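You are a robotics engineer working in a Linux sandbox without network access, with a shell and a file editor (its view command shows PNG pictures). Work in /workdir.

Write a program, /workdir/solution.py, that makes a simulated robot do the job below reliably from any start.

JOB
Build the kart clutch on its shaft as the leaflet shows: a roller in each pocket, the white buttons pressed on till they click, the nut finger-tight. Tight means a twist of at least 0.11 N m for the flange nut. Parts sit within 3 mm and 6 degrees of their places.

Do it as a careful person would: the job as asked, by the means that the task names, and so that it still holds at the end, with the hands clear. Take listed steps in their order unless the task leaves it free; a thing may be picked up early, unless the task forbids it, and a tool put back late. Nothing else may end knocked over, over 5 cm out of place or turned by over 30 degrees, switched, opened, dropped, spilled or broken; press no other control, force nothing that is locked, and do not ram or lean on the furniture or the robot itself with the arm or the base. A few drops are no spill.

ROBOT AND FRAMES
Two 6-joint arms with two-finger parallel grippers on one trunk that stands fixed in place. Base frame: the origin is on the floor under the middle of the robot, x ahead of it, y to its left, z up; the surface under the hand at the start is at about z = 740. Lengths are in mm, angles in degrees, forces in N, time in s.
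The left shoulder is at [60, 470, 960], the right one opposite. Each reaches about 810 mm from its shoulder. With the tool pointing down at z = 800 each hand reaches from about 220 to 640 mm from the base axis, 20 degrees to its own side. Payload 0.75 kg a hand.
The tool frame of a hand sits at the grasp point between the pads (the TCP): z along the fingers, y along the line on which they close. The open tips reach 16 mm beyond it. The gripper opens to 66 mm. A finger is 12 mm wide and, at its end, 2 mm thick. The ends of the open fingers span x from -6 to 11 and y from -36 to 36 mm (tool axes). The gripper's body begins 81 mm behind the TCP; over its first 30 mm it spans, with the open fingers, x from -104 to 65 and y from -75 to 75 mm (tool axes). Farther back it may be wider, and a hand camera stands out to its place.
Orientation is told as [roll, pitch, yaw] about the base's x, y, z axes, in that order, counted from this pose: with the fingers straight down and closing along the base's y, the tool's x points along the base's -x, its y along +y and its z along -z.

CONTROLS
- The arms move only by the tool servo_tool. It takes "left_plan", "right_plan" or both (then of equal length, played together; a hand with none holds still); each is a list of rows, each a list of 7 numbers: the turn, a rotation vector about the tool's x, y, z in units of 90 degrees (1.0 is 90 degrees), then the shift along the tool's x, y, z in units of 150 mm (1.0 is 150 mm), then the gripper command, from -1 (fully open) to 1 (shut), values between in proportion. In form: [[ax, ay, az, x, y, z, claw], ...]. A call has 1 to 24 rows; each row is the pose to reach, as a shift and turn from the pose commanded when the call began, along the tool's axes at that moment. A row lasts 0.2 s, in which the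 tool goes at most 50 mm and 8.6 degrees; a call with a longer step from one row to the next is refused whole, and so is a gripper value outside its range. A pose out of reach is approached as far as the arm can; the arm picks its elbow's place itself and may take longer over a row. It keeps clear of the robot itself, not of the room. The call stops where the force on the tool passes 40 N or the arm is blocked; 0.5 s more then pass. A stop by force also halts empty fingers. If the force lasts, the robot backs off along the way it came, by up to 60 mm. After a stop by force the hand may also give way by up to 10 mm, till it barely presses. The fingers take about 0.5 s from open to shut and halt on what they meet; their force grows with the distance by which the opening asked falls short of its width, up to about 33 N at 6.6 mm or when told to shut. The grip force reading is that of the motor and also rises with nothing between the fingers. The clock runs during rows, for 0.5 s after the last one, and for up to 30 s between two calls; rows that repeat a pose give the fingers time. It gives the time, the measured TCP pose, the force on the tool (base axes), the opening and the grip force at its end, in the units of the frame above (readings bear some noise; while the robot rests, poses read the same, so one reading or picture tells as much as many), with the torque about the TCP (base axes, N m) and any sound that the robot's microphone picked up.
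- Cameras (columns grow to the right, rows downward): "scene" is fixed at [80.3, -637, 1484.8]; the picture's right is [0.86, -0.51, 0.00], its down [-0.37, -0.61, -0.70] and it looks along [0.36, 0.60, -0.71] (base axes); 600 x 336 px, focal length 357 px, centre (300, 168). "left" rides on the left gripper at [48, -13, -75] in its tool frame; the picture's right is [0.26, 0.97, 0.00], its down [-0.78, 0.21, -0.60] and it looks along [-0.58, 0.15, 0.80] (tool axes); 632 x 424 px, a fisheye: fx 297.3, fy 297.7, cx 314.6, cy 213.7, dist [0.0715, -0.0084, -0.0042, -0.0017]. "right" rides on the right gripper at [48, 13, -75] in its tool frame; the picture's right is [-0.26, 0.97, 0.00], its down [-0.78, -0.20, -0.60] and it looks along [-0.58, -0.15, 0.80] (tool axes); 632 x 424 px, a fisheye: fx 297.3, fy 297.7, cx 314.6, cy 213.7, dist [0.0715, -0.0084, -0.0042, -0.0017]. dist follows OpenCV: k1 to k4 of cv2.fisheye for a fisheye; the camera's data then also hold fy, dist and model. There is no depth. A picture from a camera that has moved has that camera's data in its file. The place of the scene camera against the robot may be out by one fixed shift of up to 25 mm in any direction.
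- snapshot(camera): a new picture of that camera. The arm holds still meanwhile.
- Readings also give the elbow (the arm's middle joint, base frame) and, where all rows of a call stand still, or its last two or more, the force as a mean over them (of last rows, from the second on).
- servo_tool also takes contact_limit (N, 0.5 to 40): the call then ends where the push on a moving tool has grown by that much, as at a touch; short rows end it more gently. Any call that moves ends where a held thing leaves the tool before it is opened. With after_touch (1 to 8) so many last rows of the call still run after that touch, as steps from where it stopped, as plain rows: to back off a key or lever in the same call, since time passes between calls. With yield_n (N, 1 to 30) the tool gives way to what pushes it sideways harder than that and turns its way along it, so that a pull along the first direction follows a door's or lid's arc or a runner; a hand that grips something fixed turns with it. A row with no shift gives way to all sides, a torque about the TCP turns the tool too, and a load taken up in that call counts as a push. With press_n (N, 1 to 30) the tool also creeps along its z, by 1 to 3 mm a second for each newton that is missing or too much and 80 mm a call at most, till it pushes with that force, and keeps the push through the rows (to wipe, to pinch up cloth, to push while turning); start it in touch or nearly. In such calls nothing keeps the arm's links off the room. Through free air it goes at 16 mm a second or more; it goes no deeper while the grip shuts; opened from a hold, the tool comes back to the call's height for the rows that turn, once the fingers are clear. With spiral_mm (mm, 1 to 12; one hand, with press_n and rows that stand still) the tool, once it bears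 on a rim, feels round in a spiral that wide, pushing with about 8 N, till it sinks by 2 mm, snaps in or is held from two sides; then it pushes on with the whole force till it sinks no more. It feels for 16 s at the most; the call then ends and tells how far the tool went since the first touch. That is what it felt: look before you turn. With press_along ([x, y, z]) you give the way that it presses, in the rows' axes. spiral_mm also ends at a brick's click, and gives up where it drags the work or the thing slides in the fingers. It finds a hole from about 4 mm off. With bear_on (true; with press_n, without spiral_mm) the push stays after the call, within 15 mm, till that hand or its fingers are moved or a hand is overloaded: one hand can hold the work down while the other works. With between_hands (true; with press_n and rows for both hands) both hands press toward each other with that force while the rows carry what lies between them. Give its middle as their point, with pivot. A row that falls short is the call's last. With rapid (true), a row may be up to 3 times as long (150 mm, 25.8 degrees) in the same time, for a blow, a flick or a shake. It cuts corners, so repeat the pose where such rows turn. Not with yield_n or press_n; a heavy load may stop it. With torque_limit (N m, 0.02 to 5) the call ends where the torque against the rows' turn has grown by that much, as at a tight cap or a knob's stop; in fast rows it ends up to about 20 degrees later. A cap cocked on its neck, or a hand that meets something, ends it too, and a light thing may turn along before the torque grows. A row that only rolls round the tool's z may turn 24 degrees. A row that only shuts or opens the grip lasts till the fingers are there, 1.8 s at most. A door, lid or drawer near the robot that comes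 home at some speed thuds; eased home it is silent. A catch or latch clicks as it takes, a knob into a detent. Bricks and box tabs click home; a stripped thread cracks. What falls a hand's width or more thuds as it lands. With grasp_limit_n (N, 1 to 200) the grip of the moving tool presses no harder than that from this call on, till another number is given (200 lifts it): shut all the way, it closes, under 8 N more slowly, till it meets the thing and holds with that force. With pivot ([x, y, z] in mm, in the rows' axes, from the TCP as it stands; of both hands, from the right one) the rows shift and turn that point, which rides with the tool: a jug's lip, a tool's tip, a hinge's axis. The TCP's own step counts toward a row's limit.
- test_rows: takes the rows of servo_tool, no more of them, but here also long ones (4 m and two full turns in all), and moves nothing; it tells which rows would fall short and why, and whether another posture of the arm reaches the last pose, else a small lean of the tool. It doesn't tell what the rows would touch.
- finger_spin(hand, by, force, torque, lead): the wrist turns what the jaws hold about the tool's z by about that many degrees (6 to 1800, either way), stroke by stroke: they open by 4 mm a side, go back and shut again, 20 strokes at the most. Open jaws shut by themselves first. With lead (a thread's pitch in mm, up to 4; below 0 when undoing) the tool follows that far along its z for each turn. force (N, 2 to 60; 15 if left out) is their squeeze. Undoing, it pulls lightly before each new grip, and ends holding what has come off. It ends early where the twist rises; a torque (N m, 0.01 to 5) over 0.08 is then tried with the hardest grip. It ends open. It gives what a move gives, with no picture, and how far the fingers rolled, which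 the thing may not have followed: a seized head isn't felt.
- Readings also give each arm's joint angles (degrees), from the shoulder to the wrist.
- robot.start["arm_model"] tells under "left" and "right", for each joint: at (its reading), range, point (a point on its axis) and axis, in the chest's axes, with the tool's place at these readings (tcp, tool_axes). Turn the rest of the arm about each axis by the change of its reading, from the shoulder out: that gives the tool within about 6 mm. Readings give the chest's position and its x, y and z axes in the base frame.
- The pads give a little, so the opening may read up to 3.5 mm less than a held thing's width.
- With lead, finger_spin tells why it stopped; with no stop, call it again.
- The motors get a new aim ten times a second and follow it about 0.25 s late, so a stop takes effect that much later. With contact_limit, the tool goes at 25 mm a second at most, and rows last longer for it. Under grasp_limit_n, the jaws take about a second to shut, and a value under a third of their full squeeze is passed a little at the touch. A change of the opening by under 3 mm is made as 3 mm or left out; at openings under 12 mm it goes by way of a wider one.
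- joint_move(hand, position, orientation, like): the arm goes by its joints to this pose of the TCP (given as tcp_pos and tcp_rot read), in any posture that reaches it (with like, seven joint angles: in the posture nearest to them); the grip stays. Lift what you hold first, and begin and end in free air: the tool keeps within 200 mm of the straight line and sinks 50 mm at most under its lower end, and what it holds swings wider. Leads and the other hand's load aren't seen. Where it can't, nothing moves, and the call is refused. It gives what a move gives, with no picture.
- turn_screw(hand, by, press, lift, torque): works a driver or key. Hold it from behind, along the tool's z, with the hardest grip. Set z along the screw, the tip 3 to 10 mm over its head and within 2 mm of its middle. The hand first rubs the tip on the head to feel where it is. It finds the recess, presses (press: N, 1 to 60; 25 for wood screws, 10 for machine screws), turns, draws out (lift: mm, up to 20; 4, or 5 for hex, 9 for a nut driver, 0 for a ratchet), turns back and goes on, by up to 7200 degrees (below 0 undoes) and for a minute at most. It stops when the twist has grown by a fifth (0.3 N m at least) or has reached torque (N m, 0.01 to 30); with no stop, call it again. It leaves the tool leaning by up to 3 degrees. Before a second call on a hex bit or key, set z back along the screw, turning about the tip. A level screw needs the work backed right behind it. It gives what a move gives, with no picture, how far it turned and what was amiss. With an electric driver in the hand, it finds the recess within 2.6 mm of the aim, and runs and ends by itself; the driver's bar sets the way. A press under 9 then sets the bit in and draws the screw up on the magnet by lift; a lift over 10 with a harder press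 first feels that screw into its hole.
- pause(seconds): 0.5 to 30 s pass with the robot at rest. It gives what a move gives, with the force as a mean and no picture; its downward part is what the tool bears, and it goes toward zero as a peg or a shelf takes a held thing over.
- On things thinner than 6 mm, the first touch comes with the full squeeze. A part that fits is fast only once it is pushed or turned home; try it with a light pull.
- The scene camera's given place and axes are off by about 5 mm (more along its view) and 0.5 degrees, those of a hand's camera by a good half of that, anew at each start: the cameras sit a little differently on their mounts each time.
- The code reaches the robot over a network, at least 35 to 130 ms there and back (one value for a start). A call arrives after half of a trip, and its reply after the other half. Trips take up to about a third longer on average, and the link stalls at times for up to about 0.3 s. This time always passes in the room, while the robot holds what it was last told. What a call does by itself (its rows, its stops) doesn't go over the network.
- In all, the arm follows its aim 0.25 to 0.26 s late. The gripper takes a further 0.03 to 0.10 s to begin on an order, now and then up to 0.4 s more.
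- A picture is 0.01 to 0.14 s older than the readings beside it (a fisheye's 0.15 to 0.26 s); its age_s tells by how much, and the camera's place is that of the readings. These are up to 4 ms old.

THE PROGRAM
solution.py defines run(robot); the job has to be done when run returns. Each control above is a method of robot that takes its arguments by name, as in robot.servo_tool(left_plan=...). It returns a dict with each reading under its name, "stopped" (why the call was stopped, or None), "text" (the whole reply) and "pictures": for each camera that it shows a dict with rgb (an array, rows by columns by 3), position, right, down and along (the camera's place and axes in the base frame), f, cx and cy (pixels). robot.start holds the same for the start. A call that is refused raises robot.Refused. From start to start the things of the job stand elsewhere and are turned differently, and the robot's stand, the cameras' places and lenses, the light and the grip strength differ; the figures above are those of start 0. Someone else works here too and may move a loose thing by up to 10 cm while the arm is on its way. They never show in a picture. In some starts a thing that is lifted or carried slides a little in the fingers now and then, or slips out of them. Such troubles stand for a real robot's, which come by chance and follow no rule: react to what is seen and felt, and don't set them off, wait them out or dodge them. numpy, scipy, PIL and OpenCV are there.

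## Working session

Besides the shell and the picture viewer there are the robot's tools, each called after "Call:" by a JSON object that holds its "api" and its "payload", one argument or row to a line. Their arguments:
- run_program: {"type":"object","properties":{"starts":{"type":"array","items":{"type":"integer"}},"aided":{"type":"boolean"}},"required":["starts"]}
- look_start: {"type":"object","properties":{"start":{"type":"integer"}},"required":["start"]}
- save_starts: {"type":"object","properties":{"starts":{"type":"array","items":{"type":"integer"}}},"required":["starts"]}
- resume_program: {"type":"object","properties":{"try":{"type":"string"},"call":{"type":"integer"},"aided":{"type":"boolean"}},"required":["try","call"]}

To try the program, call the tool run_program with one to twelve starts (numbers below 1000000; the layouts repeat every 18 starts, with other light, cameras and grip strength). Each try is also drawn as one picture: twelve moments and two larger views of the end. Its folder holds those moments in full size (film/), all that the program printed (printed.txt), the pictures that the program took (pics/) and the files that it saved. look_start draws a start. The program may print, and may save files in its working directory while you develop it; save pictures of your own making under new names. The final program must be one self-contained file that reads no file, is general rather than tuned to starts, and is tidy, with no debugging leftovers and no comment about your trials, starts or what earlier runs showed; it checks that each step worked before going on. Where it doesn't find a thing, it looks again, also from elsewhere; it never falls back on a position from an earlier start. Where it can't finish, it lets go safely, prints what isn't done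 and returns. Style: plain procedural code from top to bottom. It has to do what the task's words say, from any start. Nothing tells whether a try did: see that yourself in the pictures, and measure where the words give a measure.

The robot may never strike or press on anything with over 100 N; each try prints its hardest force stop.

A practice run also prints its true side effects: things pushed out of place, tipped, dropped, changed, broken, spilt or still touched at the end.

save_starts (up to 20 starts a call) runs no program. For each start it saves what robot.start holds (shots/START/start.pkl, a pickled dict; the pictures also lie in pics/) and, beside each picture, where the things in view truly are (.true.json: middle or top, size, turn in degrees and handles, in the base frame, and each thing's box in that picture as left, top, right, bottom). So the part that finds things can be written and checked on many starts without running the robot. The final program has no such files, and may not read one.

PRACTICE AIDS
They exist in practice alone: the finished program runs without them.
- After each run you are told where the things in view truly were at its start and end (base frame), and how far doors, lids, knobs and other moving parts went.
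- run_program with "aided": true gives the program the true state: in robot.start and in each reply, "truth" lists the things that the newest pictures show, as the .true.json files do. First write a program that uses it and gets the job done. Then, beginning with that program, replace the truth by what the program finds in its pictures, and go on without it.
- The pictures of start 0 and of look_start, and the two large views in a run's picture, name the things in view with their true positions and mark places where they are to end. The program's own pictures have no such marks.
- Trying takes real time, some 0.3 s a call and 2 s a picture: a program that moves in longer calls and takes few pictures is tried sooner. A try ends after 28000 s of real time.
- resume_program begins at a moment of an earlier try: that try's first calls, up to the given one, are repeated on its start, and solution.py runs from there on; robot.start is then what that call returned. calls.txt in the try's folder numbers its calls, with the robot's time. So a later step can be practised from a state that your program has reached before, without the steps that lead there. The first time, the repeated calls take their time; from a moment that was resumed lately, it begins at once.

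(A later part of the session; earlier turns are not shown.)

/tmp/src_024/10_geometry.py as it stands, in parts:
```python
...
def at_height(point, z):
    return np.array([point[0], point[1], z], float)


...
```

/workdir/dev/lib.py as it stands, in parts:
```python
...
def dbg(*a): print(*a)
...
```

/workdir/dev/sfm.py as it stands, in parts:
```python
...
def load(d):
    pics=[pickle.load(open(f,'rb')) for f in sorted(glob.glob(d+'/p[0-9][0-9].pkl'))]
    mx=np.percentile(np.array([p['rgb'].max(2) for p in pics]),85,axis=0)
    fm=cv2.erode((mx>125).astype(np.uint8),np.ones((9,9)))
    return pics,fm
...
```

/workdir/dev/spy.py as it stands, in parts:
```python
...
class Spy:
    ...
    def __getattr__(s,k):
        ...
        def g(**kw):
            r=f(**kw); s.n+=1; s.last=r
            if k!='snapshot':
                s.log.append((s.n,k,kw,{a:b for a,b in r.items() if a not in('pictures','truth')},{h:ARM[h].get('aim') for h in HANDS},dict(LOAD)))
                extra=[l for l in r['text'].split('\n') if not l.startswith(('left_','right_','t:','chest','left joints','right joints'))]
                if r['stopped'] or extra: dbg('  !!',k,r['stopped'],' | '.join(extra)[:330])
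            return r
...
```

```bash
cd /workdir; cat dev/lg.sh dev/sh.py dev/crop.py dev/lib.py dev/tr.py dev/ed.py; ls runs/025_start18; cat runs/025_start18/printed.txt; tail -3 runs/025_start18/dbg.txt; tail -3 runs/025_start18/calls.txt
```

```text
#!/bin/sh
# usage: lg.sh run start lo hi [exclude-regex]
awk -v lo=$3 -v hi=$4 '$1>=lo && $1<=hi' /workdir/runs/$1_start$2/dbg.txt | grep -v -E "${5:-spot|bring|fits}" | cut -c1-${W:-140}
# usage: sh.py run_start:call ... ; crops round the held part (or tips) with its modelled outline
exec(open('/workdir/dev/lib.py').read())
import os
half=int(os.environ.get('H',60)); ims=[]; cols=int(os.environ.get('C',4))
for a in sys.argv[1:]:
    d,c=a.split(':'); d='runs/'+d.replace('_','_start'); ARM.update(pickle.load(open(d+'/arm.pkl','rb')))
    v=load_view(d+'/v%03d.pkl'%int(c)); C=[]; P=v['tip']+v['tool']@FINGER_TIP
    if v.get('held'):
        k,p,R=v['held']; C=[outline_of(k,(v['eye']-p)@R)[:,0]@R.T+p] if not os.environ.get('N') else []
        T=[t for t in v['truth'] or [] if gap(t['centre'],p)<20 and abs(t['centre'][2]-p[2])<35]; print(a,k,p,'tilt %.0f'%np.degrees(np.arccos(R[2,2])),[(t['name'],t['centre'],t['tilt']) for t in T if k.split()[-1] in t['name']])
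    im=draw(v,C,around(v,P,half),max(1,round(1200/cols/2/half)),0.85) if half else np.ascontiguousarray(gam(v['rgb']).astype(np.uint8))
    cv2.putText(im,a,(3,14),0,0.5,(255,0,0),1); ims.append(im)
save('/tmp/a.png',tile(ims,cols if half else 2))
# usage: crop.py name run_start:call ... ; crops round the true place of the named thing nearest the tips
exec(open('/workdir/dev/lib.py').read())
import os
half=int(os.environ.get('H',60)); ims=[]
for a in sys.argv[2:]:
    d,c=a.split(':'); d='runs/'+d; ARM.update(pickle.load(open(d+'/arm.pkl','rb')))
    v=load_view(d+'/v%03d.pkl'%int(c)); P=v['tip']+v['tool']@FINGER_TIP
    T=sorted([t for t in v['truth'] or [] if sys.argv[1] in t['name']],key=lambda t:np.linalg.norm(np.array(t['centre'])-P))
    if T: print(a,P,[(np.round(t['centre']).astype(int).tolist(),int(t['yaw']),t['tilt']) for t in T][:3]); P=np.array(T[0]['centre'])
    im=draw(v,[P[None]],around(v,P,half),max(1,round(300/2/half)),1.0); cv2.putText(im,a[4:],(3,14),0,0.5,(255,0,0),1); ims.append(im)
save('/tmp/a.png',tile(ims,4))
import glob, pickle, sys, time
for f in sorted(glob.glob('/workdir/src/[1-8]*.py')): exec(compile(open(f).read(),f,'exec'))
def dbg(*a): print(*a)
np.set_printoptions(precision=2,suppress=True,linewidth=170)
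def oldview(f):
    p=pickle.load(open(f,'rb')); h=p['h']
    if 'lens' not in ARM[h]: learn_lens(h,{'pictures':{h:p},h+'_tcp_rot':p['rot'],h+'_tcp_pos':p['tcp']})
    v=dict(hand=h,q=p['q'],rgb=p['rgb'],width=p['width'],name=f.split('/')[-1][:-4])
    v['clear']=cv2.erode((blur(p['rgb'].max(2),2)>8).astype(np.uint8),disc(4))
    return locate(v)
def showcal():
    for h in HANDS: print(h,{k:np.round(ARM[h][k],2).tolist() for k in TERMS})
def save(name,im): cv2.imwrite(name,np.clip(im,0,255).astype(np.uint8)[...,::-1] if im.ndim==3 else np.clip(im,0,255).astype(np.uint8))
def tile(ims,cols):
    H=max(i.shape[0] for i in ims); W=max(i.shape[1] for i in ims)
    ims=[np.pad(i,((0,H-i.shape[0]),(0,W-i.shape[1]),(0,0))) for i in ims]
    while len(ims)%cols: ims.append(np.zeros_like(ims[0]))
    return np.vstack([np.hstack(ims[i:i+cols]) for i in range(0,len(ims),cols)])
def rays_of(view,uv):
    L=ARM[view['hand']]['lens']; xy=(np.asarray(uv,float).reshape(-1,2)-L['centre'])/L['focal']; rd=np.linalg.norm(xy,axis=1)
    th=np.linspace(0,1.4,2000); t=np.interp(rd,th*np.polyval(np.r_[L['dist'][::-1],1],th**2),th)
    return np.c_[xy*(np.sin(t)/np.maximum(rd,1e-9))[:,None],np.cos(t)]@view['axes'].T
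def gam(im,g=0.7): return 255*(np.clip(im,0,255)/255.)**g
def rect_h(v,c,z,half,s=6):
    a=np.arange(-half*s,half*s+1)/s; X,Y=np.meshgrid(a,a,indexing='ij')
    return sample(v['rgb'],project(v,np.dstack([c[0]+X,c[1]+Y,z+0*X])),cv2.INTER_CUBIC).astype(np.float32)
def rect_v(v,c,z0,z1,half,s=6,ticks=True):
    side=unit(np.cross(UP,at_height(c,0)-at_height(v['eye'],0)))
    Z,U=np.meshgrid(np.arange(z1*s,z0*s,-1)/s,np.arange(-half*s,half*s+1)/s,indexing='ij')
    im=np.ascontiguousarray(gam(sample(v['rgb'],project(v,at_height(c,0)+U[...,None]*side+Z[...,None]*UP),cv2.INTER_CUBIC)).astype(np.uint8))
    for z in range(int(z0),int(z1)):
        if z%5==0: cv2.line(im,(0,int((z1-z)*s)),(8,int((z1-z)*s)),(0,0,255),1); cv2.putText(im,str(z-740),(9,int((z1-z)*s)+4),0,0.35,(0,0,255),1)
    for u in range(-half,half+1):
        cv2.line(im,((u+half)*s,0),((u+half)*s,9 if u%5==0 else 4),(0,0,255),1)
    return im
def circ(c,r,z,n=90):
    a=np.linspace(0,2*np.pi,n,endpoint=False); return np.c_[c[0]+r*np.cos(a),c[1]+r*np.sin(a),np.full(n,z)]
def draw(v,curves,box,s=4,g=0.7):
    x0,y0,x1,y1=box; im=np.ascontiguousarray(cv2.resize(gam(v['rgb'][y0:y1,x0:x1],g).astype(np.uint8),None,fx=s,fy=s,interpolation=cv2.INTER_CUBIC))
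    for P in curves:
        for p in (project(v,P)-[x0,y0]+0.5)*s-0.5: cv2.circle(im,(int(round(p[0])),int(round(p[1]))),1,(255,0,0),-1)
    return im
def around(v,P,half):
    u=project(v,np.array(P,float)).round().astype(int); x0=int(np.clip(u[0]-half,0,632-2*half)); y0=int(np.clip(u[1]-half,0,424-2*half)); return (x0,y0,x0+2*half,y0+2*half)
def old4(n,h):
    p=pickle.load(open('/workdir/runs/004_start0/'+n+'.pkl','rb')); R=Rotation.from_euler('xyz',p['rot'],degrees=True).as_matrix()@TOOL_DOWN
    v=dict(hand=h,q=inverse(h,np.array(p['tcp']),R),rgb=p['rgb'],width=p['width'],name=n); v['clear']=np.ones((424,632),np.uint8); return locate(v)
def rect_l(v,c,yaw,z,u0,u1,w,s=10,g=0.8):
    U,W=np.meshgrid(np.arange(u0*s,u1*s+1)/s,np.arange(-w*s,w*s+1)/s)
    P=at_height(c,z)+U[...,None]*heading(yaw)+W[...,None]*heading(yaw-90)
    im=np.ascontiguousarray(gam(sample(v['rgb'],project(v,P),cv2.INTER_CUBIC),g).astype(np.uint8))
    for u in range(int(u0),int(u1)+1):
        x=int((u-u0)*s); cv2.line(im,(x,0),(x,8 if u%5==0 else 4),(0,0,255),1)
        if u%10==0: cv2.putText(im,str(u),(x-6,20),0,0.35,(0,0,255),1)
    for u in range(-w,w+1): cv2.line(im,(0,int((u+w)*s)),(8 if u%5==0 else 4,int((u+w)*s)),(0,0,255),1)
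    return im
def load_run(d,lo=0,hi=9999):
    ARM.update(pickle.load(open(d+'/arm.pkl','rb'))); out=[]
    for f in sorted(glob.glob(d+'/v*.pkl')):
        if lo<=int(f.split('/v')[-1][:-4])<=hi: out.append(load_view(f))
    return sorted(out,key=lambda v:v['call'])
def load_view(f):
    v=pickle.load(open(f,'rb')); LOAD[v['hand']]=v.get('load',0); locate(v); LOAD[v['hand']]=0; v['clear']=clear_of_fingers(v); return v
SURV=['runs/011_start0','runs/011_start1']+['runs/013_start%d'%s for s in (2,3,22,5,6,7,8,9,10,11,12,13)]
def truths(V):
    T={}
    for v in V:
        for t in v['truth'] or []: T[t['name'],tuple(t['centre'])]=t
    return list(T.values())
def overlay(v,kind,p,R,half=70,s=4):
    o=outline_of(kind,(v['eye']-p)@R); P=o[:,0]@R.T+p; return draw(v,[P],around(v,P.mean(0),half),s)
def lying(yaw): return rot_z(yaw)@rot_y(90)
# usage: tr.py run name lo hi : truth of a thing in the logged views
import sys,pickle,glob
d,name,lo,hi=sys.argv[1],sys.argv[2],int(sys.argv[3]),int(sys.argv[4])
for c in range(lo,hi+1):
    try: v=pickle.load(open(d+'/v%03d.pkl'%c,'rb'))
    except FileNotFoundError: continue
    print(c,v['hand'],[([int(x) for x in t['centre']],int(t['yaw']),t['tilt']) for t in v['truth'] or [] if name in t['name']])
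import sys
def sub(f,a,b,n=1):
    f='/workdir/src/'+f+'.py'; s=open(f).read()
    assert s.count(a)>=1,(f,a)
    assert n==0 or s.count(a)==n,(f,a,s.count(a))
    open(f,'w').write(s.replace(a,b))
def func(f,name,new):
    """replace a whole top-level function"""
    f='/workdir/src/'+f+'.py'; s=open(f).read(); i=s.index('def '+name+'(')
    import re
    m=re.search(r'\n\n\n(?=\S)',s[i:]); j=i+m.start() if m else len(s.rstrip('\n'))
    open(f,'w').write(s[:i]+new.strip('\n')+s[j:] if new.strip() else s[:i]+s[j:].lstrip('\n'))
dbg.txt
pics
printed.txt
solution.py
v008.pkl
v011.pkl
v015.pkl
v018.pkl
v021.pkl
v025.pkl
v028.pkl
v031.pkl
v036.pkl
v039.pkl
v043.pkl
v046.pkl
v049.pkl
v053.pkl
v056.pkl
v059.pkl
calibration: 3792 marks, misfit 0.31 mm
60    spot ramp plate [ 234.4 -210.7  740. ] 0.91 0.58
60    spot sliding sheave [471.9 311.6 740. ] 0.99 0.52tail: cannot open 'runs/025_start18/calls.txt' for reading: No such file or directory
```

```bash
cd /workdir; dev/lg.sh 025 33 470 600 'spot|fits|pocket' | cut -c1-130
```

```text
470 down [-0.3 -1.1 -0. ] [-0.3 -1.   1.8]
471 gripped [-0.7 -1.7 -0. ] 11.70
473 in hand [-0.7  0.2  0. ] 0.31
478 regrip 1 [-2.2 -0.2 -1.7] [ 4.1 -0.2 -1.8] 13.58 [44. 59. 64.]
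481 regrip 0 [ 4.7  0.4 -2.8] [ 5.9 -0.2  0.6] 13.66 [45. 55. 62.]
481 sheave [-0.7  0.8  0. ] 0.04 0.50
482 bring 1 [-0.1  0.  -0.2]
483 sink 15.24 6.24 [ -0.1  -0.2 -10.7] [-3.1 -6.1  2.5]
484 sink 10.73 5.50 [ -0.9  -1.9 -10. ] [-2.6 -4.7  3.9]
488 felt [ -1.   -4.8 -10.7] [ 2.8  5.2 -0.6]
489 sink 10.70 5.50 [ 1.3 -4.6 -9.4] [-2.8 -4.4  3.6]
494 felt [ 3.4 -6.7 -1.8] [ 1.2  2.8 -2.2]
495 sink 1.76 5.50 [ 1.2 -2.8  0.3] [ 1.8  5.3 -0.5]
497 sheave [-1.2 -0.7  0. ] -0.42 0.44
497 on pin [ 2.5 -8.8  0.7]
497 SETBACK the button stands beside its pin
506 put down [-1.  -2.9 -2.9]
513 sheave [ 0.4 -1.4  0. ] -0.12 0.67
513 == button right 1.57 True 119/45 -180/-45
517   hole 0.73 0.57 0.44
517 sight button [-0.8  2.1  0. ] 178.46 0.57 0.98
517 == button right 3.57 False 23/10 30/10
521   hole None 0.53 0.45
521 sight button [-0.3  1.   0. ] 0.04 0.53 1.00
523 bring 1 [-0.   1.  -1.7]
524 down [-1.1  0.3 -0.1] [-7.2 -3.6  1.5]
525 gripped [-1.5  0.8 -0.2] 20.20
527 in hand [ 0.3 -0.3  0. ] 0.27
529 put down [-2.4 -1.3 -0.1]
532 == button right 1.57 True 119/45 -180/-45
536   hole -0.06 0.37 0.40
536 sight button [-1.5 -0.7  0. ] 0.80 0.40 1.00
537 bring 0 [-0.5  0.  -0.2]
538 down [ 0.4 -0.7  0.1] [-3.3 -2.7  2.4]
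539 gripped [ 0.1 -1.1 -0.1] 11.70
541 in hand [ 2.1 -0.2  0. ] 0.28
545 regrip 0 [ 0.9 -0.1 -1.7] [ 0.7 -0.2 -4.2] -7.28 [49. 50. 53.]
545 sheave [-0.9 -2.3  0. ] 0.02 0.54
546 bring 1 [-0.2  0.3 -0.1]
547 sink 15.13 6.13 [-0.6  1.3 -8. ] [-1.5 -2.9  1.4]
548 sink 7.98 9.98 [-0.2 -0.9  0. ] [-0.9 -1.8  1.8]
550 sheave [-1.2 -1.5  0. ] -1.40 0.52
550 on pin [-1.9 -0.8  0.4]
551 press 4.00 [1.2 0.8 3.1] [-1.1 -1.9  4.6]
552 press 8.00 [0.9 0.8 3.6] [-0.6 -0.9  9.3]
553 press 12.00 [1.4 0.6 4.6] [-1.2 -2.9 13.5]
554 press 16.00 [1.5 0.6 5. ] [-1.4 -2.9 17.2]
555 press 20.00 [1.6 0.7 5.4] [-0.4 -1.6 20.8]
556 press 24.00 [1.8 0.7 5.7] [-1.2 -2.9 24.8]
557 press 28.00 [1.8 0.6 6.1] [-0.8 -2.2 27.9]
558 press 32.00 [2.4 0.3 7.1] [-0.6 -0.7 31.4]
559 press 36.00 [3.2 0.2 8.2] [-0.7 -1.9 32.8]
560 press 39.41 [ 3.8 -0.   9.3] [ 0.1 -1.7 35.1]
561 press 41.47 [ 4.2 -0.  10.6] [ 0.6 -0.9 36.1]
562   !! servo_tool stopped in row 6 (right hand): the force on the tool passed its limit at 40 N (the readings are from after the
563   !! servo_tool None stops so far: 1, the hardest at 40 N
563 SETBACK the button does not click
564   !! servo_tool None stops so far: 1, the hardest at 40 N
565   !! servo_tool None stops so far: 1, the hardest at 40 N
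566   !! servo_tool None stops so far: 1, the hardest at 40 N
567   !! servo_tool None stops so far: 1, the hardest at 40 N
568   !! joint_move None stops so far: 1, the hardest at 40 N
569   !! servo_tool None stops so far: 1, the hardest at 40 N
570   !! servo_tool None stops so far: 1, the hardest at 40 N
571   !! servo_tool None stops so far: 1, the hardest at 40 N
571 put down [-1.7 -0.7 -0.4]
572   !! servo_tool None stops so far: 1, the hardest at 40 N
573   !! servo_tool None stops so far: 1, the hardest at 40 N
574   !! servo_tool None stops so far: 1, the hardest at 40 N
575   !! servo_tool None stops so far: 1, the hardest at 40 N
576   !! servo_tool None stops so far: 1, the hardest at 40 N
577   !! servo_tool None stops so far: 1, the hardest at 40 N
578 sheave [0.6 0.8 0. ] 0.59 0.65
578 == button right 1.57 True 119/45 -90/-45
579   !! servo_tool None stops so far: 1, the hardest at 40 N
580   !! servo_tool None stops so far: 1, the hardest at 40 N
581   !! servo_tool None stops so far: 1, the hardest at 40 N
582   hole -0.08 0.42 0.43
582 sight button [ 1.4 -5.   0. ] 0.29 0.43 1.00
583   !! servo_tool None stops so far: 1, the hardest at 40 N
584   !! servo_tool None stops so far: 1, the hardest at 40 N
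584 bring 1 [-0.6  1.1 -0.9]
585   !! servo_tool None stops so far: 1, the hardest at 40 N
585 down [-0.   0.1 -0.5] [-2.7 -3.8  2.3]
586   !! servo_tool None stops so far: 1, the hardest at 40 N
586 gripped [-0.4 -1.1 -1.4] 11.70
587   !! servo_tool None stops so far: 1, the hardest at 40 N
588 in hand [ 2.5 -0.2  0. ] 0.28
589   !! servo_tool None stops so far: 1, the hardest at 40 N
590   !! servo_tool None stops so far: 1, the hardest at 40 N
591   !! servo_tool None stops so far: 1, the hardest at 40 N
592 regrip 0 [ 2.1 -0.1 -4.1] [ 2.2 -0.  -4.3] 0.20 [55. 62. 62.]
592 sheave [ 1.1 -0.6  0. ] -0.37 0.62
593   !! servo_tool None stops so far: 1, the hardest at 40 N
593 bring 1 [ 0.6 -0.1  0.3]
594   !! servo_tool None stops so far: 1, the hardest at 40 N
594 sink 14.70 5.70 [-0.1  0.1 -8.9] [-2.3 -1.7  1.4]
595   !! servo_tool None stops so far: 1, the hardest at 40 N
595 sink 8.95 5.50 [-0.3 -0.8 -1.9] [-3.8 -2.1  1.1]
596   !! servo_tool None stops so far: 1, the hardest at 40 N
596 sink 1.92 5.50 [-0.1 -0.8  1. ] [-2.9 -1.9  1.5]
597   !! servo_tool None stops so far: 1, the hardest at 40 N
598 sheave [ 1.  -0.8  0. ] 1.71 0.57
598 on pin [ 0.4 -1.9  1.7]
599   !! servo_tool None stops so far: 1, the hardest at 40 N
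599 press 4.00 [0.5 0.9 2.1] [-1.2 -0.9  4.1]
600   !! servo_tool None stops so far: 1, the hardest at 40 N
600 press 8.00 [0.7 1.7 3.1] [-1.9 -2.   9.2]
```

```bash
cd /workdir; dev/lg.sh 025 35 505 660 'spot|fits|pocket' | cut -c1-130
```

```text
505   !! servo_tool None stops so far: 8, the hardest at 43 N
506 regrip 0 [ 0.6 -0.  -0.8] [ 0.8  0.  -1.1] 1.51 [53. 54. 55.]
506 sheave [ 0.9 -1.4  0. ] -0.30 0.52
507   !! servo_tool None stops so far: 8, the hardest at 43 N
508   !! servo_tool None stops so far: 8, the hardest at 43 N
508 bring 2 [-0.1 -0.   1.3]
509   !! servo_tool None stops so far: 8, the hardest at 43 N
509 sink 13.72 5.50 [ 0.1  0.3 -8.2] [-0.8 -1.3  1.7]
510   !! servo_tool None stops so far: 8, the hardest at 43 N
510 sink 8.25 5.50 [-0.1  0.2 -3.4] [-0.8 -1.2  1.9]
511   !! servo_tool None stops so far: 8, the hardest at 43 N
511 sink 3.38 5.50 [-0.7 -0.3 -0.9] [-2.2 -3.3  5.1]
512   !! servo_tool None stops so far: 8, the hardest at 43 N
513 sheave [ 0.6 -1.6  0. ] -0.61 0.46
513 on pin [-1.5 -0.2 -0.1]
514   !! servo_tool None stops so far: 8, the hardest at 43 N
514 press 4.00 [0.2 1.  1.6] [-1.1 -2.2  6.3]
515   !! servo_tool None stops so far: 8, the hardest at 43 N
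515 press 8.00 [0.4 1.2 2.7] [-1.7 -2.6 11.2]
516   !! servo_tool None stops so far: 8, the hardest at 43 N
516 press 12.00 [0.  1.2 3. ] [-2.6 -3.3 16.7]
517   !! servo_tool None heard: snap | stops so far: 8, the hardest at 43 N
517 press 16.00 [-0.3  1.1  4.1] [-2.3 -3.  20.7]
518   !! servo_tool None stops so far: 8, the hardest at 43 N
519   !! servo_tool None stops so far: 8, the hardest at 43 N
520   !! servo_tool None stops so far: 8, the hardest at 43 N
521   !! servo_tool None stops so far: 8, the hardest at 43 N
522   !! servo_tool None stops so far: 8, the hardest at 43 N
523   !! servo_tool None stops so far: 8, the hardest at 43 N
524 sheave [ 1.1 -1.5  0. ] 1.58 0.60
524 ## done button cpu 3 t 1376.70
524 == button right 3.81 False 34/28 -30/28
525   !! servo_tool None stops so far: 8, the hardest at 43 N
526   !! servo_tool None stops so far: 8, the hardest at 43 N
527   !! servo_tool None stops so far: 8, the hardest at 43 N
528   hole None 0.39 0.45
528 sight button [0.4 2.1 0. ] 177.38 0.45 1.00
528 == button right 3.80 False 37/28 60/28
529   !! servo_tool None stops so far: 8, the hardest at 43 N
530   !! servo_tool None stops so far: 8, the hardest at 43 N
531   hole None 0.40 0.48
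531 sight button [-0.3  0.   0. ] 0.64 0.48 1.00
532   !! servo_tool None stops so far: 8, the hardest at 43 N
533   !! servo_tool None stops so far: 8, the hardest at 43 N
533 bring 1 [-0.8 -0.1 -0.3]
534   !! servo_tool None stops so far: 8, the hardest at 43 N
534 down [ 0.4 -0.5 -0.5] [-0.3 -0.5  2.3]
535   !! servo_tool None stops so far: 8, the hardest at 43 N
535 gripped [-1.7  2.7 -0.2] 0.00
536   !! servo_tool None stops so far: 8, the hardest at 43 N
536 SETBACK the grip on the button missed
537   !! servo_tool None stops so far: 8, the hardest at 43 N
538   !! servo_tool None stops so far: 8, the hardest at 43 N
539   !! servo_tool None stops so far: 8, the hardest at 43 N
540   !! servo_tool None stops so far: 8, the hardest at 43 N
541   !! servo_tool None stops so far: 8, the hardest at 43 N
542   !! servo_tool None stops so far: 8, the hardest at 43 N
543   !! servo_tool None stops so far: 8, the hardest at 43 N
544 sheave [ 0.9 -1.6  0. ] 0.26 0.60
544 == button right 4.18 False 16/28 160/28
545   !! servo_tool None stops so far: 8, the hardest at 43 N
546   !! servo_tool None stops so far: 8, the hardest at 43 N
547   !! servo_tool None stops so far: 8, the hardest at 43 N
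548 sight failed button [ 4.4 -7.4  0. ] 0.00 0.00
548 SETBACK the button is not where it was
549   !! servo_tool None stops so far: 8, the hardest at 43 N
550   !! servo_tool None stops so far: 8, the hardest at 43 N
551   !! servo_tool None stops so far: 8, the hardest at 43 N
552   !! servo_tool None stops so far: 8, the hardest at 43 N
553   !! servo_tool None stops so far: 8, the hardest at 43 N
554   !! servo_tool None stops so far: 8, the hardest at 43 N
555   !! servo_tool None stops so far: 8, the hardest at 43 N
556 sheave [ 2.  -1.7  0. ] -0.09 0.60
557   !! servo_tool None stops so far: 8, the hardest at 43 N
558   !! servo_tool None stops so far: 8, the hardest at 43 N
559   !! servo_tool None stops so far: 8, the hardest at 43 N
561   !! servo_tool None stops so far: 8, the hardest at 43 N
562   !! servo_tool None stops so far: 8, the hardest at 43 N
563   !! servo_tool None stops so far: 8, the hardest at 43 N
565   !! servo_tool None stops so far: 8, the hardest at 43 N
566   !! servo_tool None stops so far: 8, the hardest at 43 N
567 == button right 3.64 False 59/19 59/19
568   !! servo_tool None stops so far: 8, the hardest at 43 N
569   !! servo_tool None stops so far: 8, the hardest at 43 N
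570   !! servo_tool None stops so far: 8, the hardest at 43 N
571   hole None 0.42 0.47
571 sight button [-0.1  0.7  0. ] 0.47 0.47 1.00
572   !! servo_tool None stops so far: 8, the hardest at 43 N
573   !! servo_tool None stops so far: 8, the hardest at 43 N
573 bring 1 [-1.2  0.1 -0.5]
574   !! servo_tool None stops so far: 8, the hardest at 43 N
574 down [ 0.5 -0.1  0.1] [ 0.  -0.5  1.7]
575   !! servo_tool None stops so far: 8, the hardest at 43 N
575 gripped [ 1.4  0.4 -0.3] 20.40
576   !! servo_tool None stops so far: 8, the hardest at 43 N
577 in hand [-0.8  0.1  0. ] 0.17
578   !! servo_tool None stops so far: 8, the hardest at 43 N
579   !! servo_tool None stops so far: 8, the hardest at 43 N
579 put down [-1.8 -1.5 -0.3]
580   !! servo_tool None stops so far: 8, the hardest at 43 N
581   !! servo_tool None stops so far: 8, the hardest at 43 N
582   !! servo_tool None stops so far: 8, the hardest at 43 N
582 == button right 1.57 True -29/45 -180/-45
583   !! servo_tool None stops so far: 8, the hardest at 43 N
584   !! servo_tool None stops so far: 8, the hardest at 43 N
585   !! servo_tool None stops so far: 8, the hardest at 43 N
586   hole -0.06 0.47 0.55
586 sight button [ 0.7 -1.6  0. ] 0.83 0.55 1.00
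587   !! servo_tool None stops so far: 8, the hardest at 43 N
587 bring 0 [-0.   0.  -0.2]
588   !! servo_tool None stops so far: 8, the hardest at 43 N
588 down [-1.1 -0.5 -0.3] [-3.5 -2.   3. ]
589   !! servo_tool None stops so far: 8, the hardest at 43 N
589 gripped [-2.  -1.5 -0.7] 11.90
590   !! servo_tool None stops so far: 8, the hardest at 43 N
591 in hand [ 2.1 -0.3  0. ] 0.34
592   !! servo_tool None stops so far: 8, the hardest at 43 N
593   !! servo_tool None stops so far: 8, the hardest at 43 N
594   !! servo_tool None stops so far: 8, the hardest at 43 N
595   !! servo_tool None stops so far: 8, the hardest at 43 N
596 regrip 0 [ 1.3 -0.1 -2.8] [ 1.5  0.1 -0.8] 5.09 [42. 44. 44.]
596 sheave [ 1.7 -1.6  0. ] 0.36 0.57
597   !! servo_tool None stops so far: 8, the hardest at 43 N
598   !! servo_tool None stops so far: 8, the hardest at 43 N
599   !! servo_tool None stops so far: 8, the hardest at 43 N
599 bring 3 [ 0.3 -0.6  0.2]
600   !! servo_tool None stops so far: 8, the hardest at 43 N
600 sink 14.78 5.78 [ -0.9   0.4 -11.6] [-1.9 -2.8  2. ]
601   !! servo_tool None stops so far: 8, the hardest at 43 N
601 sink 11.63 5.50 [ -1.3   0.9 -11.1] [-1.8 -2.7  4.9]
602   !! servo_tool None stops so far: 8, the hardest at 43 N
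603   !! servo_tool None stops so far: 8, the hardest at 43 N
604   !! servo_tool None stops so far: 8, the hardest at 43 N
605   !! servo_tool None stops so far: 8, the hardest at 43 N
605 felt [-4.6  2.2 -7.2] [ 4.1  4.5 -2.5]
606   !! servo_tool None stops so far: 8, the hardest at 43 N
606 sink 7.21 9.21 [-2.2  0.8 -5.5] [-4.6 -7.3  6.8]
607   !! servo_tool None stops so far: 8, the hardest at 43 N
607 sink 5.54 7.54 [-2.1  1.  -5.4] [-4.4 -7.3  6.7]
608   !! servo_tool None stops so far: 8, the hardest at 43 N
609   !! servo_tool None stops so far: 8, the hardest at 43 N
610   !! servo_tool None stops so far: 8, the hardest at 43 N
611   !! servo_tool None stops so far: 8, the hardest at 43 N
612   !! servo_tool None stops so far: 8, the hardest at 43 N
612 felt [-3.2  2.4 -1.6] [ 0.7  0.5 -1.6]
613   !! servo_tool None stops so far: 8, the hardest at 43 N
613 sink 1.59 5.50 [-0.3  1.   0.5] [-2.7 -4.5  3. ]
614   !! servo_tool None stops so far: 8, the hardest at 43 N
615 sheave [ 0.2 -1.1  0. ] 1.44 0.58
615 on pin [-7.5  5.7  1.5]
615 SETBACK the button stands beside its pin
616   !! servo_tool None stops so far: 8, the hardest at 43 N
617   !! servo_tool None stops so far: 8, the hardest at 43 N
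618   !! servo_tool None stops so far: 8, the hardest at 43 N
619   !! servo_tool None stops so far: 8, the hardest at 43 N
620   !! servo_tool None stops so far: 8, the hardest at 43 N
621   !! servo_tool None stops so far: 8, the hardest at 43 N
622   !! servo_tool None stops so far: 8, the hardest at 43 N
622 put down [ 1.5 -1.5  0.1]
623   !! servo_tool None stops so far: 8, the hardest at 43 N
624   !! servo_tool None stops so far: 8, the hardest at 43 N
625   !! servo_tool None stops so far: 8, the hardest at 43 N
626   !! servo_tool None stops so far: 8, the hardest at 43 N
627   !! servo_tool None stops so far: 8, the hardest at 43 N
628   !! servo_tool None stops so far: 8, the hardest at 43 N
629 sheave [-0.1 -0.9  0. ] -0.14 0.60
629 == button right 1.57 True 120/45 -100/-45
630   !! servo_tool None stops so far: 8, the hardest at 43 N
631   !! servo_tool None stops so far: 8, the hardest at 43 N
632   !! servo_tool None stops so far: 8, the hardest at 43 N
633   hole -0.06 0.39 0.41
633 sight button [ 0.9 -1.5  0. ] 0.46 0.41 1.00
634   !! servo_tool None stops so far: 8, the hardest at 43 N
635   !! servo_tool None stops so far: 8, the hardest at 43 N
635 bring 1 [0.9 0.4 0.9]
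636   !! servo_tool None stops so far: 8, the hardest at 43 N
636 down [ 1.3 -0.3 -0.2] [-4.3 -1.8  4.6]
637   !! servo_tool None stops so far: 8, the hardest at 43 N
637 gripped [ 1.3 -0.2 -0.3] 11.90
638   !! servo_tool None stops so far: 8, the hardest at 43 N
639 in hand [ 0.5 -0.2  0. ] 0.31
640   !! servo_tool None stops so far: 8, the hardest at 43 N
641   !! servo_tool None stops so far: 8, the hardest at 43 N
642   !! servo_tool None stops so far: 8, the hardest at 43 N
643   !! servo_tool None stops so far: 8, the hardest at 43 N
644 regrip 0 [ 1.5  0.2 -2.2] [ 1.3  0.  -2.3] 1.50 [49. 53. 53.]
644 sheave [ 1. -1.  0.] 0.51 0.62
645   !! servo_tool None stops so far: 8, the hardest at 43 N
646   !! servo_tool None stops so far: 8, the hardest at 43 N
647   !! servo_tool None stops so far: 8, the hardest at 43 N
648   !! servo_tool None stops so far: 8, the hardest at 43 N
648 bring 4 [-0.9 -0.1 -0.1]
649   !! servo_tool None stops so far: 8, the hardest at 43 N
649 sink 15.08 6.08 [ 0.7 -0.9 -9.7] [-3.2 -2.4  1.1]
650   !! servo_tool None stops so far: 8, the hardest at 43 N
650 sink 9.74 5.50 [-1.  -1.  -7.7] [0.3 0.3 1.7]
651   !! servo_tool None stops so far: 8, the hardest at 43 N
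651 sink 7.69 9.69 [ 0.1 -1.6  0.6] [-3.4 -2.7  3. ]
652   !! servo_tool None stops so far: 8, the hardest at 43 N
653 sheave [ 1.6 -1.2  0. ] 1.26 0.54
653 on pin [-0.3 -1.4  0.7]
654   !! servo_tool None stops so far: 8, the hardest at 43 N
654 press 4.00 [-0.1  0.3  1.4] [0.4 0.1 5. ]
655   !! servo_tool None stops so far: 8, the hardest at 43 N
655 press 8.00 [-1.1  0.5  2.8] [-0.7 -1.   9. ]
656   !! servo_tool None stops so far: 8, the hardest at 43 N
656 press 12.00 [-1.2  0.5  3.1] [-0.3 -0.4 13.1]
657   !! servo_tool None stops so far: 8, the hardest at 43 N
657 press 16.00 [-1.4  0.8  3.6] [-1.3 -1.7 17. ]
658   !! servo_tool None stops so far: 8, the hardest at 43 N
658 press 20.00 [-1.6  0.8  4. ] [ 1.1  0.  20.4]
659   !! servo_tool None stops so far: 8, the hardest at 43 N
659 press 24.00 [-1.6  1.1  4.4] [ 0.1 -0.7 24. ]
660   !! servo_tool None heard: snap | stops so far: 8, the hardest at 43 N
660 press 28.00 [-1.6  1.7  5.2] [ 0.4  0.1 27.1]
```

```bash
cd /workdir; sed -i "s/if not l.startswith(('left_',/if not l.startswith(('stops so far','left_',/" dev/spy.py; sed -i 's/| grep -v -E/| grep -v "None stops so far" | grep -v -E/' dev/lg.sh; dev/lg.sh 025 40 150 190 'spot|fits|pocket' | cut -c1-150; echo; for s in 21 30 33 35 37 40; do echo start $s; awk '/== (idler|sliding)/{p=1} /## done (idler|sliding)/{p=0} p' runs/025_start$s/dbg.txt | grep -E '==|sink|felt|on shaft' | cut -c1-70 | head -24 | awk '{ if ($2=="sink") {printf "%s %s %s %s|", $5,$6,$7,$8} else print "\n" $0}' | tr -s ' ' | grep -v '^$' | cut -c1-260; done
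```

```text
150 sink 55.19 11.19 [ -1.7   1.7 -47.8] [ 0.7 -0.5  0.8]
151 sink 47.85 5.50 [ -2.2   1.7 -46.6] [-0.8  1.7  3.9]
155 felt [ -2.2   2.2 -46.2] [-3.7  5.5  6.5]
156 sink 46.23 5.50 [ -2.1   2.  -46.3] [-4.1  6.   3.3]
161 felt [ -2.4   2.4 -46.2] [-3.3  5.3  7.1]
162 sink 46.16 5.50 [ -2.1   2.5 -46.6] [ 5.7 -6.6  1.7]
163 sink 46.57 5.50 [ -2.3   2.7 -46.5] [-4.6  6.   3.7]
169 felt [ -3.1   2.9 -46.1] [-4.3  6.5  7.2]
170 sink 46.12 5.50 [ -2.    2.3 -46.3] [-4.   5.7  2.8]
171 sink 46.27 5.50 [ -2.4   2.5 -46.3] [-3.2  4.4  2.6]
172 sink 46.26 5.50 [ -2.4   2.4 -46.2] [0.1 0.2 3.9]
178 felt [ -2.8   3.  -45.9] [-2.6  4.2  5.4]
179 sink 45.90 5.50 [ -2.4   2.3 -46. ] [-4.3  5.6  2.5]
180 sink 46.03 5.50 [ -2.7   2.4 -46. ] [-3.7  5.4  3.4]
186 on shaft idler [ 0.1 -0.8 43.5] 0.30 [19. 21. 17. 31. 38. 41. 39. 22. 14. 14.]
186 SETBACK the idler is not on the shaft

start 21
161 == idler right 1.59 True 75/35 75/35
[ -0.1 -0.4 -74.8]|[ -0.5 -0. -67.9]|[ -0.3 -0.7 -56.7]|[ -0.5 -0.6 -45.2]|[ 0.3 -0.4 -39.3]|[ 0.1 -1.2 -25.6]|[ -0. -0.4 -13.3]|[-0.5 -0.7 -1. ]|
189 on shaft idler [-0.1 -0.5 -1.9] 0.50 [64. 45. 32. 21. 22. 18. 16. 
189 == sliding sheave left 2.83 True 23/45 -60/45
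195 == sliding sheave left 2.80 True -67/45 -60/45
[ -2.6 -0.8 -62.6]|[ -1.5 -0.9 -55.3]|[ 1.1 -0.7 -39.2]|[ -0.3 0.4 -31.5]|[ -1.8 1.3 -31.4]|
224 felt [ -1.1 1.5 -20. ] [ 2.2 -2.8 -0.9]
[ -1.1 0.6 -18.2]|[ -1.1 0.5 -18.2]|
231 felt [ -0.9 0.8 -17.1] [-6.8 9.5 2. ]
[ -1.2 1.1 -16.8]|
238 felt [ -1.2 0.7 -15. ] [-2.5 3.9 4.1]
[ -1.4 1. -14.7]|
start 30
120 == idler left 0.46 True 90/-10 -180/-10
[ 0. 1.1 -72.1]|[ -0.5 1.1 -67.2]|[ -0.6 1.5 -57.8]|[ -0.8 0.7 -53.8]|[ 1. 1.2 -42.3]|[ 0.8 1.4 -27.7]|[ 0.5 0.6 -13.5]|[0.2 1.3 0.5] [|
152 on shaft idler [ 1.3 -0.5 0.2] 0.43 [57. 33. 31. 21. 24. 21. 22. 
152 == sliding sheave left 0.46 True -96/10 -45/10
[ 3.1 -2.9 -52.2]|[ 1.1 -1.3 -43.7]|[ 3. -1.9 -35.3]|[ 0.7 -1. -30.4]|[ 1.4 -1.3 -23.9]|[ 1.5 -0.7 -10.|[ 0.4 -0.8 -1.2]|[-0.1 -0.4 -1.1] [-1.4|
181 on shaft sliding sheave [-0.1 -0.2 -1. ] 0.51 [71. 55. 39. 34. 29.
start 33
181 == idler right 0.72 True 105/19 45/19
200 == idler right 0.72 True 0/20 45/20
[ -1.3 -1.9 -76.3]|[ 0.4 -0.7 -69.4]|[ -1.1 -1.7 -60.2]|[ 1.9 0.8 -48.8]|[ -0.5 -0.9 -44.|[ -1.3 -1.5 -43.8]|
222 felt [ -0.6 -1.2 -40.1] [ 0.2 0.5 -2.3]
[ -0.1 0.6 -27.|[ -0.4 0.3 -12.6]|[-0.3 -0.1 -0.2] [-3.4|
231 on shaft idler [ 0. 0.4 -0.5] 0.45 [58. 55. 32. 17. 19. 15. 15. 
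231 == sliding sheave left 0.87 True -96/28 -44/28
[ -1.4 2.3 -60.3]|[ 1.5 -1.1 -51.3]|[ -0.1 0.9 -43.9]|[ -1. 2. -41.]|[ 0.4 -0.3 -30.9]|[ -1.1 0.5 -29.9]|
264 felt [ -0.9 1.9 -26. ] [-3.1 3.3 -2.6]
[ -1.1 1.2 -20.9]|[ -1.1 1.3 -20.8]|
270 felt [ -0.9 1.4 -20.8] [-0.7 0.8 5.3]
start 35
137 == idler left 0.64 True -120/20 -60/20
[ -0.2 -0.1 -71.1]|[ 0.6 -0.6 -64.|[ 0.2 -0.7 -58.6]|[ 0.3 -0.3 -53.7]|[ -1.7 0.3 -47.5]|[ 0.6 -0.1 -41.7]|[ -0.3 0.2 -28.4]|[ 0.6 0.3 -14.|[-1. 0.7 -3.4] [0.1|[-0.9 1. 0.4] [0.3|
169 on shaft idler [-0.1 -0.3 1.1] 0.41 [54. 48. 30. 20. 17. 17. 15. 
169 == sliding sheave left 0.65 True -119/19 -45/19
[ 0. 0.1 -57.2]|[ -1.4 1.5 -53.9]|[ 2.2 -1.4 -39.8]|[ 0.3 -0.8 -30.4]|[ -0.8 0.8 -29.6]|
192 felt [ 0.2 0.2 -26.3] [-1.6 2.6 -3.4]
[ -0.4 -0.5 -15.1]|[-0. 0.5 -8.5] [-3.1|[-0.2 -0.5 -0.8] [-5.7|
201 on shaft sliding sheave [-0.1 0.4 -1.4] 0.48 [68. 47. 41. 34. 30.
start 37
192 == idler right 0.40 True 0/0 0/0
[ -0.9 -0.3 -72.3]|[ -0.3 0.1 -68.1]|[ 0.5 -0.1 -56.1]|[ -0.6 -0.7 -46.1]|[ -0.4 -0.1 -39.4]|[ 1.2 0.7 -23.7]|[ 1.1 0.9 -9.|[ 0.2 0.7 -0.6]|
220 on shaft idler [-0.5 -1.4 0. ] 0.42 [55. 38. 31. 19. 20. 16. 15. 
220 == sliding sheave left 1.93 False 58/0 -180/0
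237 == sliding sheave right 0.42 True -60/0 -90/0
[ 0.2 -0.7 -58.8]|[ -0.9 -1.1 -55.9]|[ -0.7 -1.3 -44.5]|[ 0.4 -1. -38.3]|[ -0.1 -1. -31.3]|[ -0.4 -2.4 -30.5]|
261 felt [ -0.1 -2.6 -27.8] [ 0.1 -0.2 -4. ]
[ -0.4 -0.4 -17.2]|[ -1.5 -0.7 -16.9]|
267 felt [ -0.7 0. -12.8] [ 2.1 1.8 -4.1]
[ 0.3 0.5 -1.1]|[ 0.2 0.5 -1.|
start 40
126 == idler left 0.92 True -105/28 -59/28
[ -1.7 1.6 -76.3]|[ -1. 1.5 -72.6]|[ -1.1 0.8 -67.1]|[ -0.5 0.4 -55.2]|[ -1.7 1.7 -47.8]|[ -2.2 1.7 -46.6]|
155 felt [ -2.2 2.2 -46.2] [-3.7 5.5 6.5]
[ -2.1 2. -46.3]|
161 felt [ -2.4 2.4 -46.2] [-3.3 5.3 7.1]
[ -2.1 2.5 -46.6]|[ -2.3 2.7 -46.5]|
169 felt [ -3.1 2.9 -46.1] [-4.3 6.5 7.2]
[ -2. 2.3 -46.3]|[ -2.4 2.5 -46.3]|[ -2.4 2.4 -46.2]|
178 felt [ -2.8 3. -45.9] [-2.6 4.2 5.4]
[ -2.4 2.3 -46.|[ -2.7 2.4 -46.|
186 on shaft idler [ 0.1 -0.8 43.5] 0.30 [19. 21. 17. 31. 38. 41. 39. 
```

```bash
cd /workdir; cat > dev/tbut.py <<'E'
exec(open('/workdir/dev/lib.py').read())
import re
for d in sorted(glob.glob('runs/025_*')+glob.glob('runs/024_*')):
    L=open(d+'/dbg.txt').read().split('\n'); kind=None
    for i,l in enumerate(L):
        if ' == ' in l: kind=l.split()[2]; head=l
        if kind==sys.argv[1] and ' sheave [' in l and 'regrip' in L[i-1]:
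            c=int(l.split()[0]); v=pickle.load(open(d+'/v%03d.pkl'%c,'rb'))
            S=pickle.load(open(sorted(glob.glob(d+'/s*.pkl'),key=lambda f:int(f.split('/s')[-1][:-4]))[1],'rb'))
            if not v['truth']: continue
            k,p,R=v['held']; T=sorted([t for t in v['truth'] if kind in t['name']],key=lambda t:np.linalg.norm(t['centre']-p))
            sh=[t for t in v['truth'] if 'sliding' in t['name'] or 'movable' in t['name']]
            if not T or not sh: print(d,c,'none'); continue
            off=np.array([float(x) for x in re.search(r'\[(.*)\]',l).group(1).split()])
            ms=S['WORK']['axis']+off
            e=(p-ms)-(np.array(T[0]['centre'])-at_height(sh[0]['centre'],740))
            rest=[x for x in L[i+1:i+60]]; n=0
            for x in rest:
                if ' == ' in x or '## done' in x or 'SETBACK' in x: break
                n+='felt' in x
            print(d[5:],c,head.split()[-1],'err',e,'tilt true',T[0]['tilt'],'model %.0f'%np.degrees(np.arccos(R[2,2])),'felt',n,x[4:44] if 'SETB' in x else '')
E
python3 dev/tbut.py button
```

```text
024_start10 451 -100/-45 err [-0.18  0.62 -0.98] tilt true 1 model 0 felt 0 
024_start10 483 -100/-45 err [ 0.43  1.14 -2.19] tilt true 3 model 0 felt 0 SETBACK the button does not click
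024_start10 533 -100/-45 err [-1.5   0.91 -2.33] tilt true 0 model 0 felt 0 
024_start10 580 -180/-45 err [-0.94 -0.68  5.44] tilt true 1 model 0 felt 2 SETBACK the button stands beside its pin
024_start10 629 -180/-45 err [ 1.39  0.16 -2.29] tilt true 0 model 0 felt 0 
024_start12 408 -90/-55 err [ 0.24  1.52 -1.28] tilt true 1 model 1 felt 0 
024_start14 380 -90/-55 err [-1.07  0.46 -1.01] tilt true 1 model 0 felt 0 
024_start14 417 -180/-55 err [ 1.43  0.22 -0.55] tilt true 1 model 0 felt 0 
024_start14 484 -100/-45 err [-0.49  5.2   8.15] tilt true 16 model 0 felt 0 SETBACK the button stands beside its pin
024_start14 564 -100/-45 err [-0.35  0.73 -0.29] tilt true 1 model 0 felt 0 
024_start15 482 -170/-50 err [-0.67  0.67  3.28] tilt true 11 model 1 felt 0 
024_start15 541 -180/-45 err [ 1.89 -0.49 -1.42] tilt true 1 model 0 felt 0 
024_start15 577 -100/-55 err [-0.05  2.41 -1.64] tilt true 0 model 1 felt 0 
024_start16 429 -100/-55 err [-0.62 -1.1  -0.49] tilt true 2 model 0 felt 0 
024_start16 484 -180/-45 err [ 1.18 -0.78  2.07] tilt true 3 model 1 felt 0 
024_start16 534 -100/-45 err [1.27 0.56 1.97] tilt true 5 model 0 felt 0 
024_start17 425 170/-45 err [ 0.06 -0.83  0.06] tilt true 1 model 1 felt 0 
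024_start17 460 -180/-55 err [-0.46 -0.25  2.06] tilt true 2 model 0 felt 0 
024_start17 513 -180/-45 err [ 1.14 -0.52  1.51] tilt true 1 model 1 felt 0 
024_start19 442 -180/-50 err [ 1.37  0.32 -1.57] tilt true 0 model 0 felt 0 
024_start19 473 -110/-50 err [0.89 0.79 0.38] tilt true 0 model 0 felt 0 
024_start19 505 -110/-45 err [ 1.33  0.7  -1.01] tilt true 2 model 0 felt 0 
024_start6 431 -160/-55 err [ 0.13  1.07 -1.24] tilt true 1 model 0 felt 1 
024_start6 476 -170/-50 err [ 1.59 -0.13 -1.54] tilt true 0 model 1 felt 0 
024_start6 532 -180/-45 err [ 1.37 -0.05  0.64] tilt true 2 model 1 felt 0 
024_start7 386 -80/-55 err [ 0.31  1.65 -1.73] tilt true 0 model 0 felt 0 
024_start8 418 -180/-55 err [ 0.98  0.03 -1.12] tilt true 2 model 0 felt 0 
024_start8 490 90/-45 err [-0.17 -0.8  -0.12] tilt true 1 model 1 felt 0 
024_start9 382 -100/-45 err [-0.11  4.06  3.48] tilt true 17 model 0 felt 1 SETBACK the button stands beside its pin
024_start9 513 -90/-45 err [-0.77  1.59 -2.5 ] tilt true 0 model 0 felt 1 
024_start9 569 -180/-45 err [ 1.35 -0.06 -1.55] tilt true 0 model 1 felt 0 
025_start30 408 -160/-55 err [-0.17 -1.04  0.53] tilt true 0 model 0 felt 0 
025_start30 443 -170/-55 err [ 0.21  0.31 -0.6 ] tilt true 0 model 1 felt 0 
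025_start30 498 -180/-50 err [ 1.09 -0.78 -0.05] tilt true 0 model 0 felt 0 
025_start33 481 -180/-45 err [-1.68 -0.52  1.63] tilt true 176 model 0 felt 2 SETBACK the button stands beside its pin
025_start33 545 -180/-45 err [ 2.35  0.74 -2.49] tilt true 2 model 0 felt 0 SETBACK the button does not click
025_start33 592 -90/-45 err [ 0.76  1.6  -3.  ] tilt true 2 model 0 felt 0 
025_start33 630 -170/-55 err [ 1.23 -0.15 -0.42] tilt true 0 model 1 felt 0 
025_start33 678 -180/-45 err [ 0.21 -1.51  0.75] tilt true 1 model 0 felt 0 
025_start35 468 -180/-45 err [-0.39 -0.89  0.53] tilt true 1 model 0 felt 0 
025_start35 506 -180/-55 err [ 0.05 -0.    0.1 ] tilt true 1 model 0 felt 0 
025_start35 596 -180/-45 err [ 1.18 -0.37 -2.74] tilt true 1 model 1 felt 2 SETBACK the button stands beside its pin
025_start35 644 -100/-45 err [-0.36  1.03 -1.13] tilt true 0 model 0 felt 0 
025_start37 439 -180/-45 err [ 0.63 -1.21 -2.98] tilt true 4 model 0 felt 0 
025_start37 474 -100/-45 err [ 1.33  1.81 -0.97] tilt true 1 model 0 felt 0 
025_start37 505 -110/-45 err [-0.32  1.18 -0.44] tilt true 1 model 1 felt 0 
```

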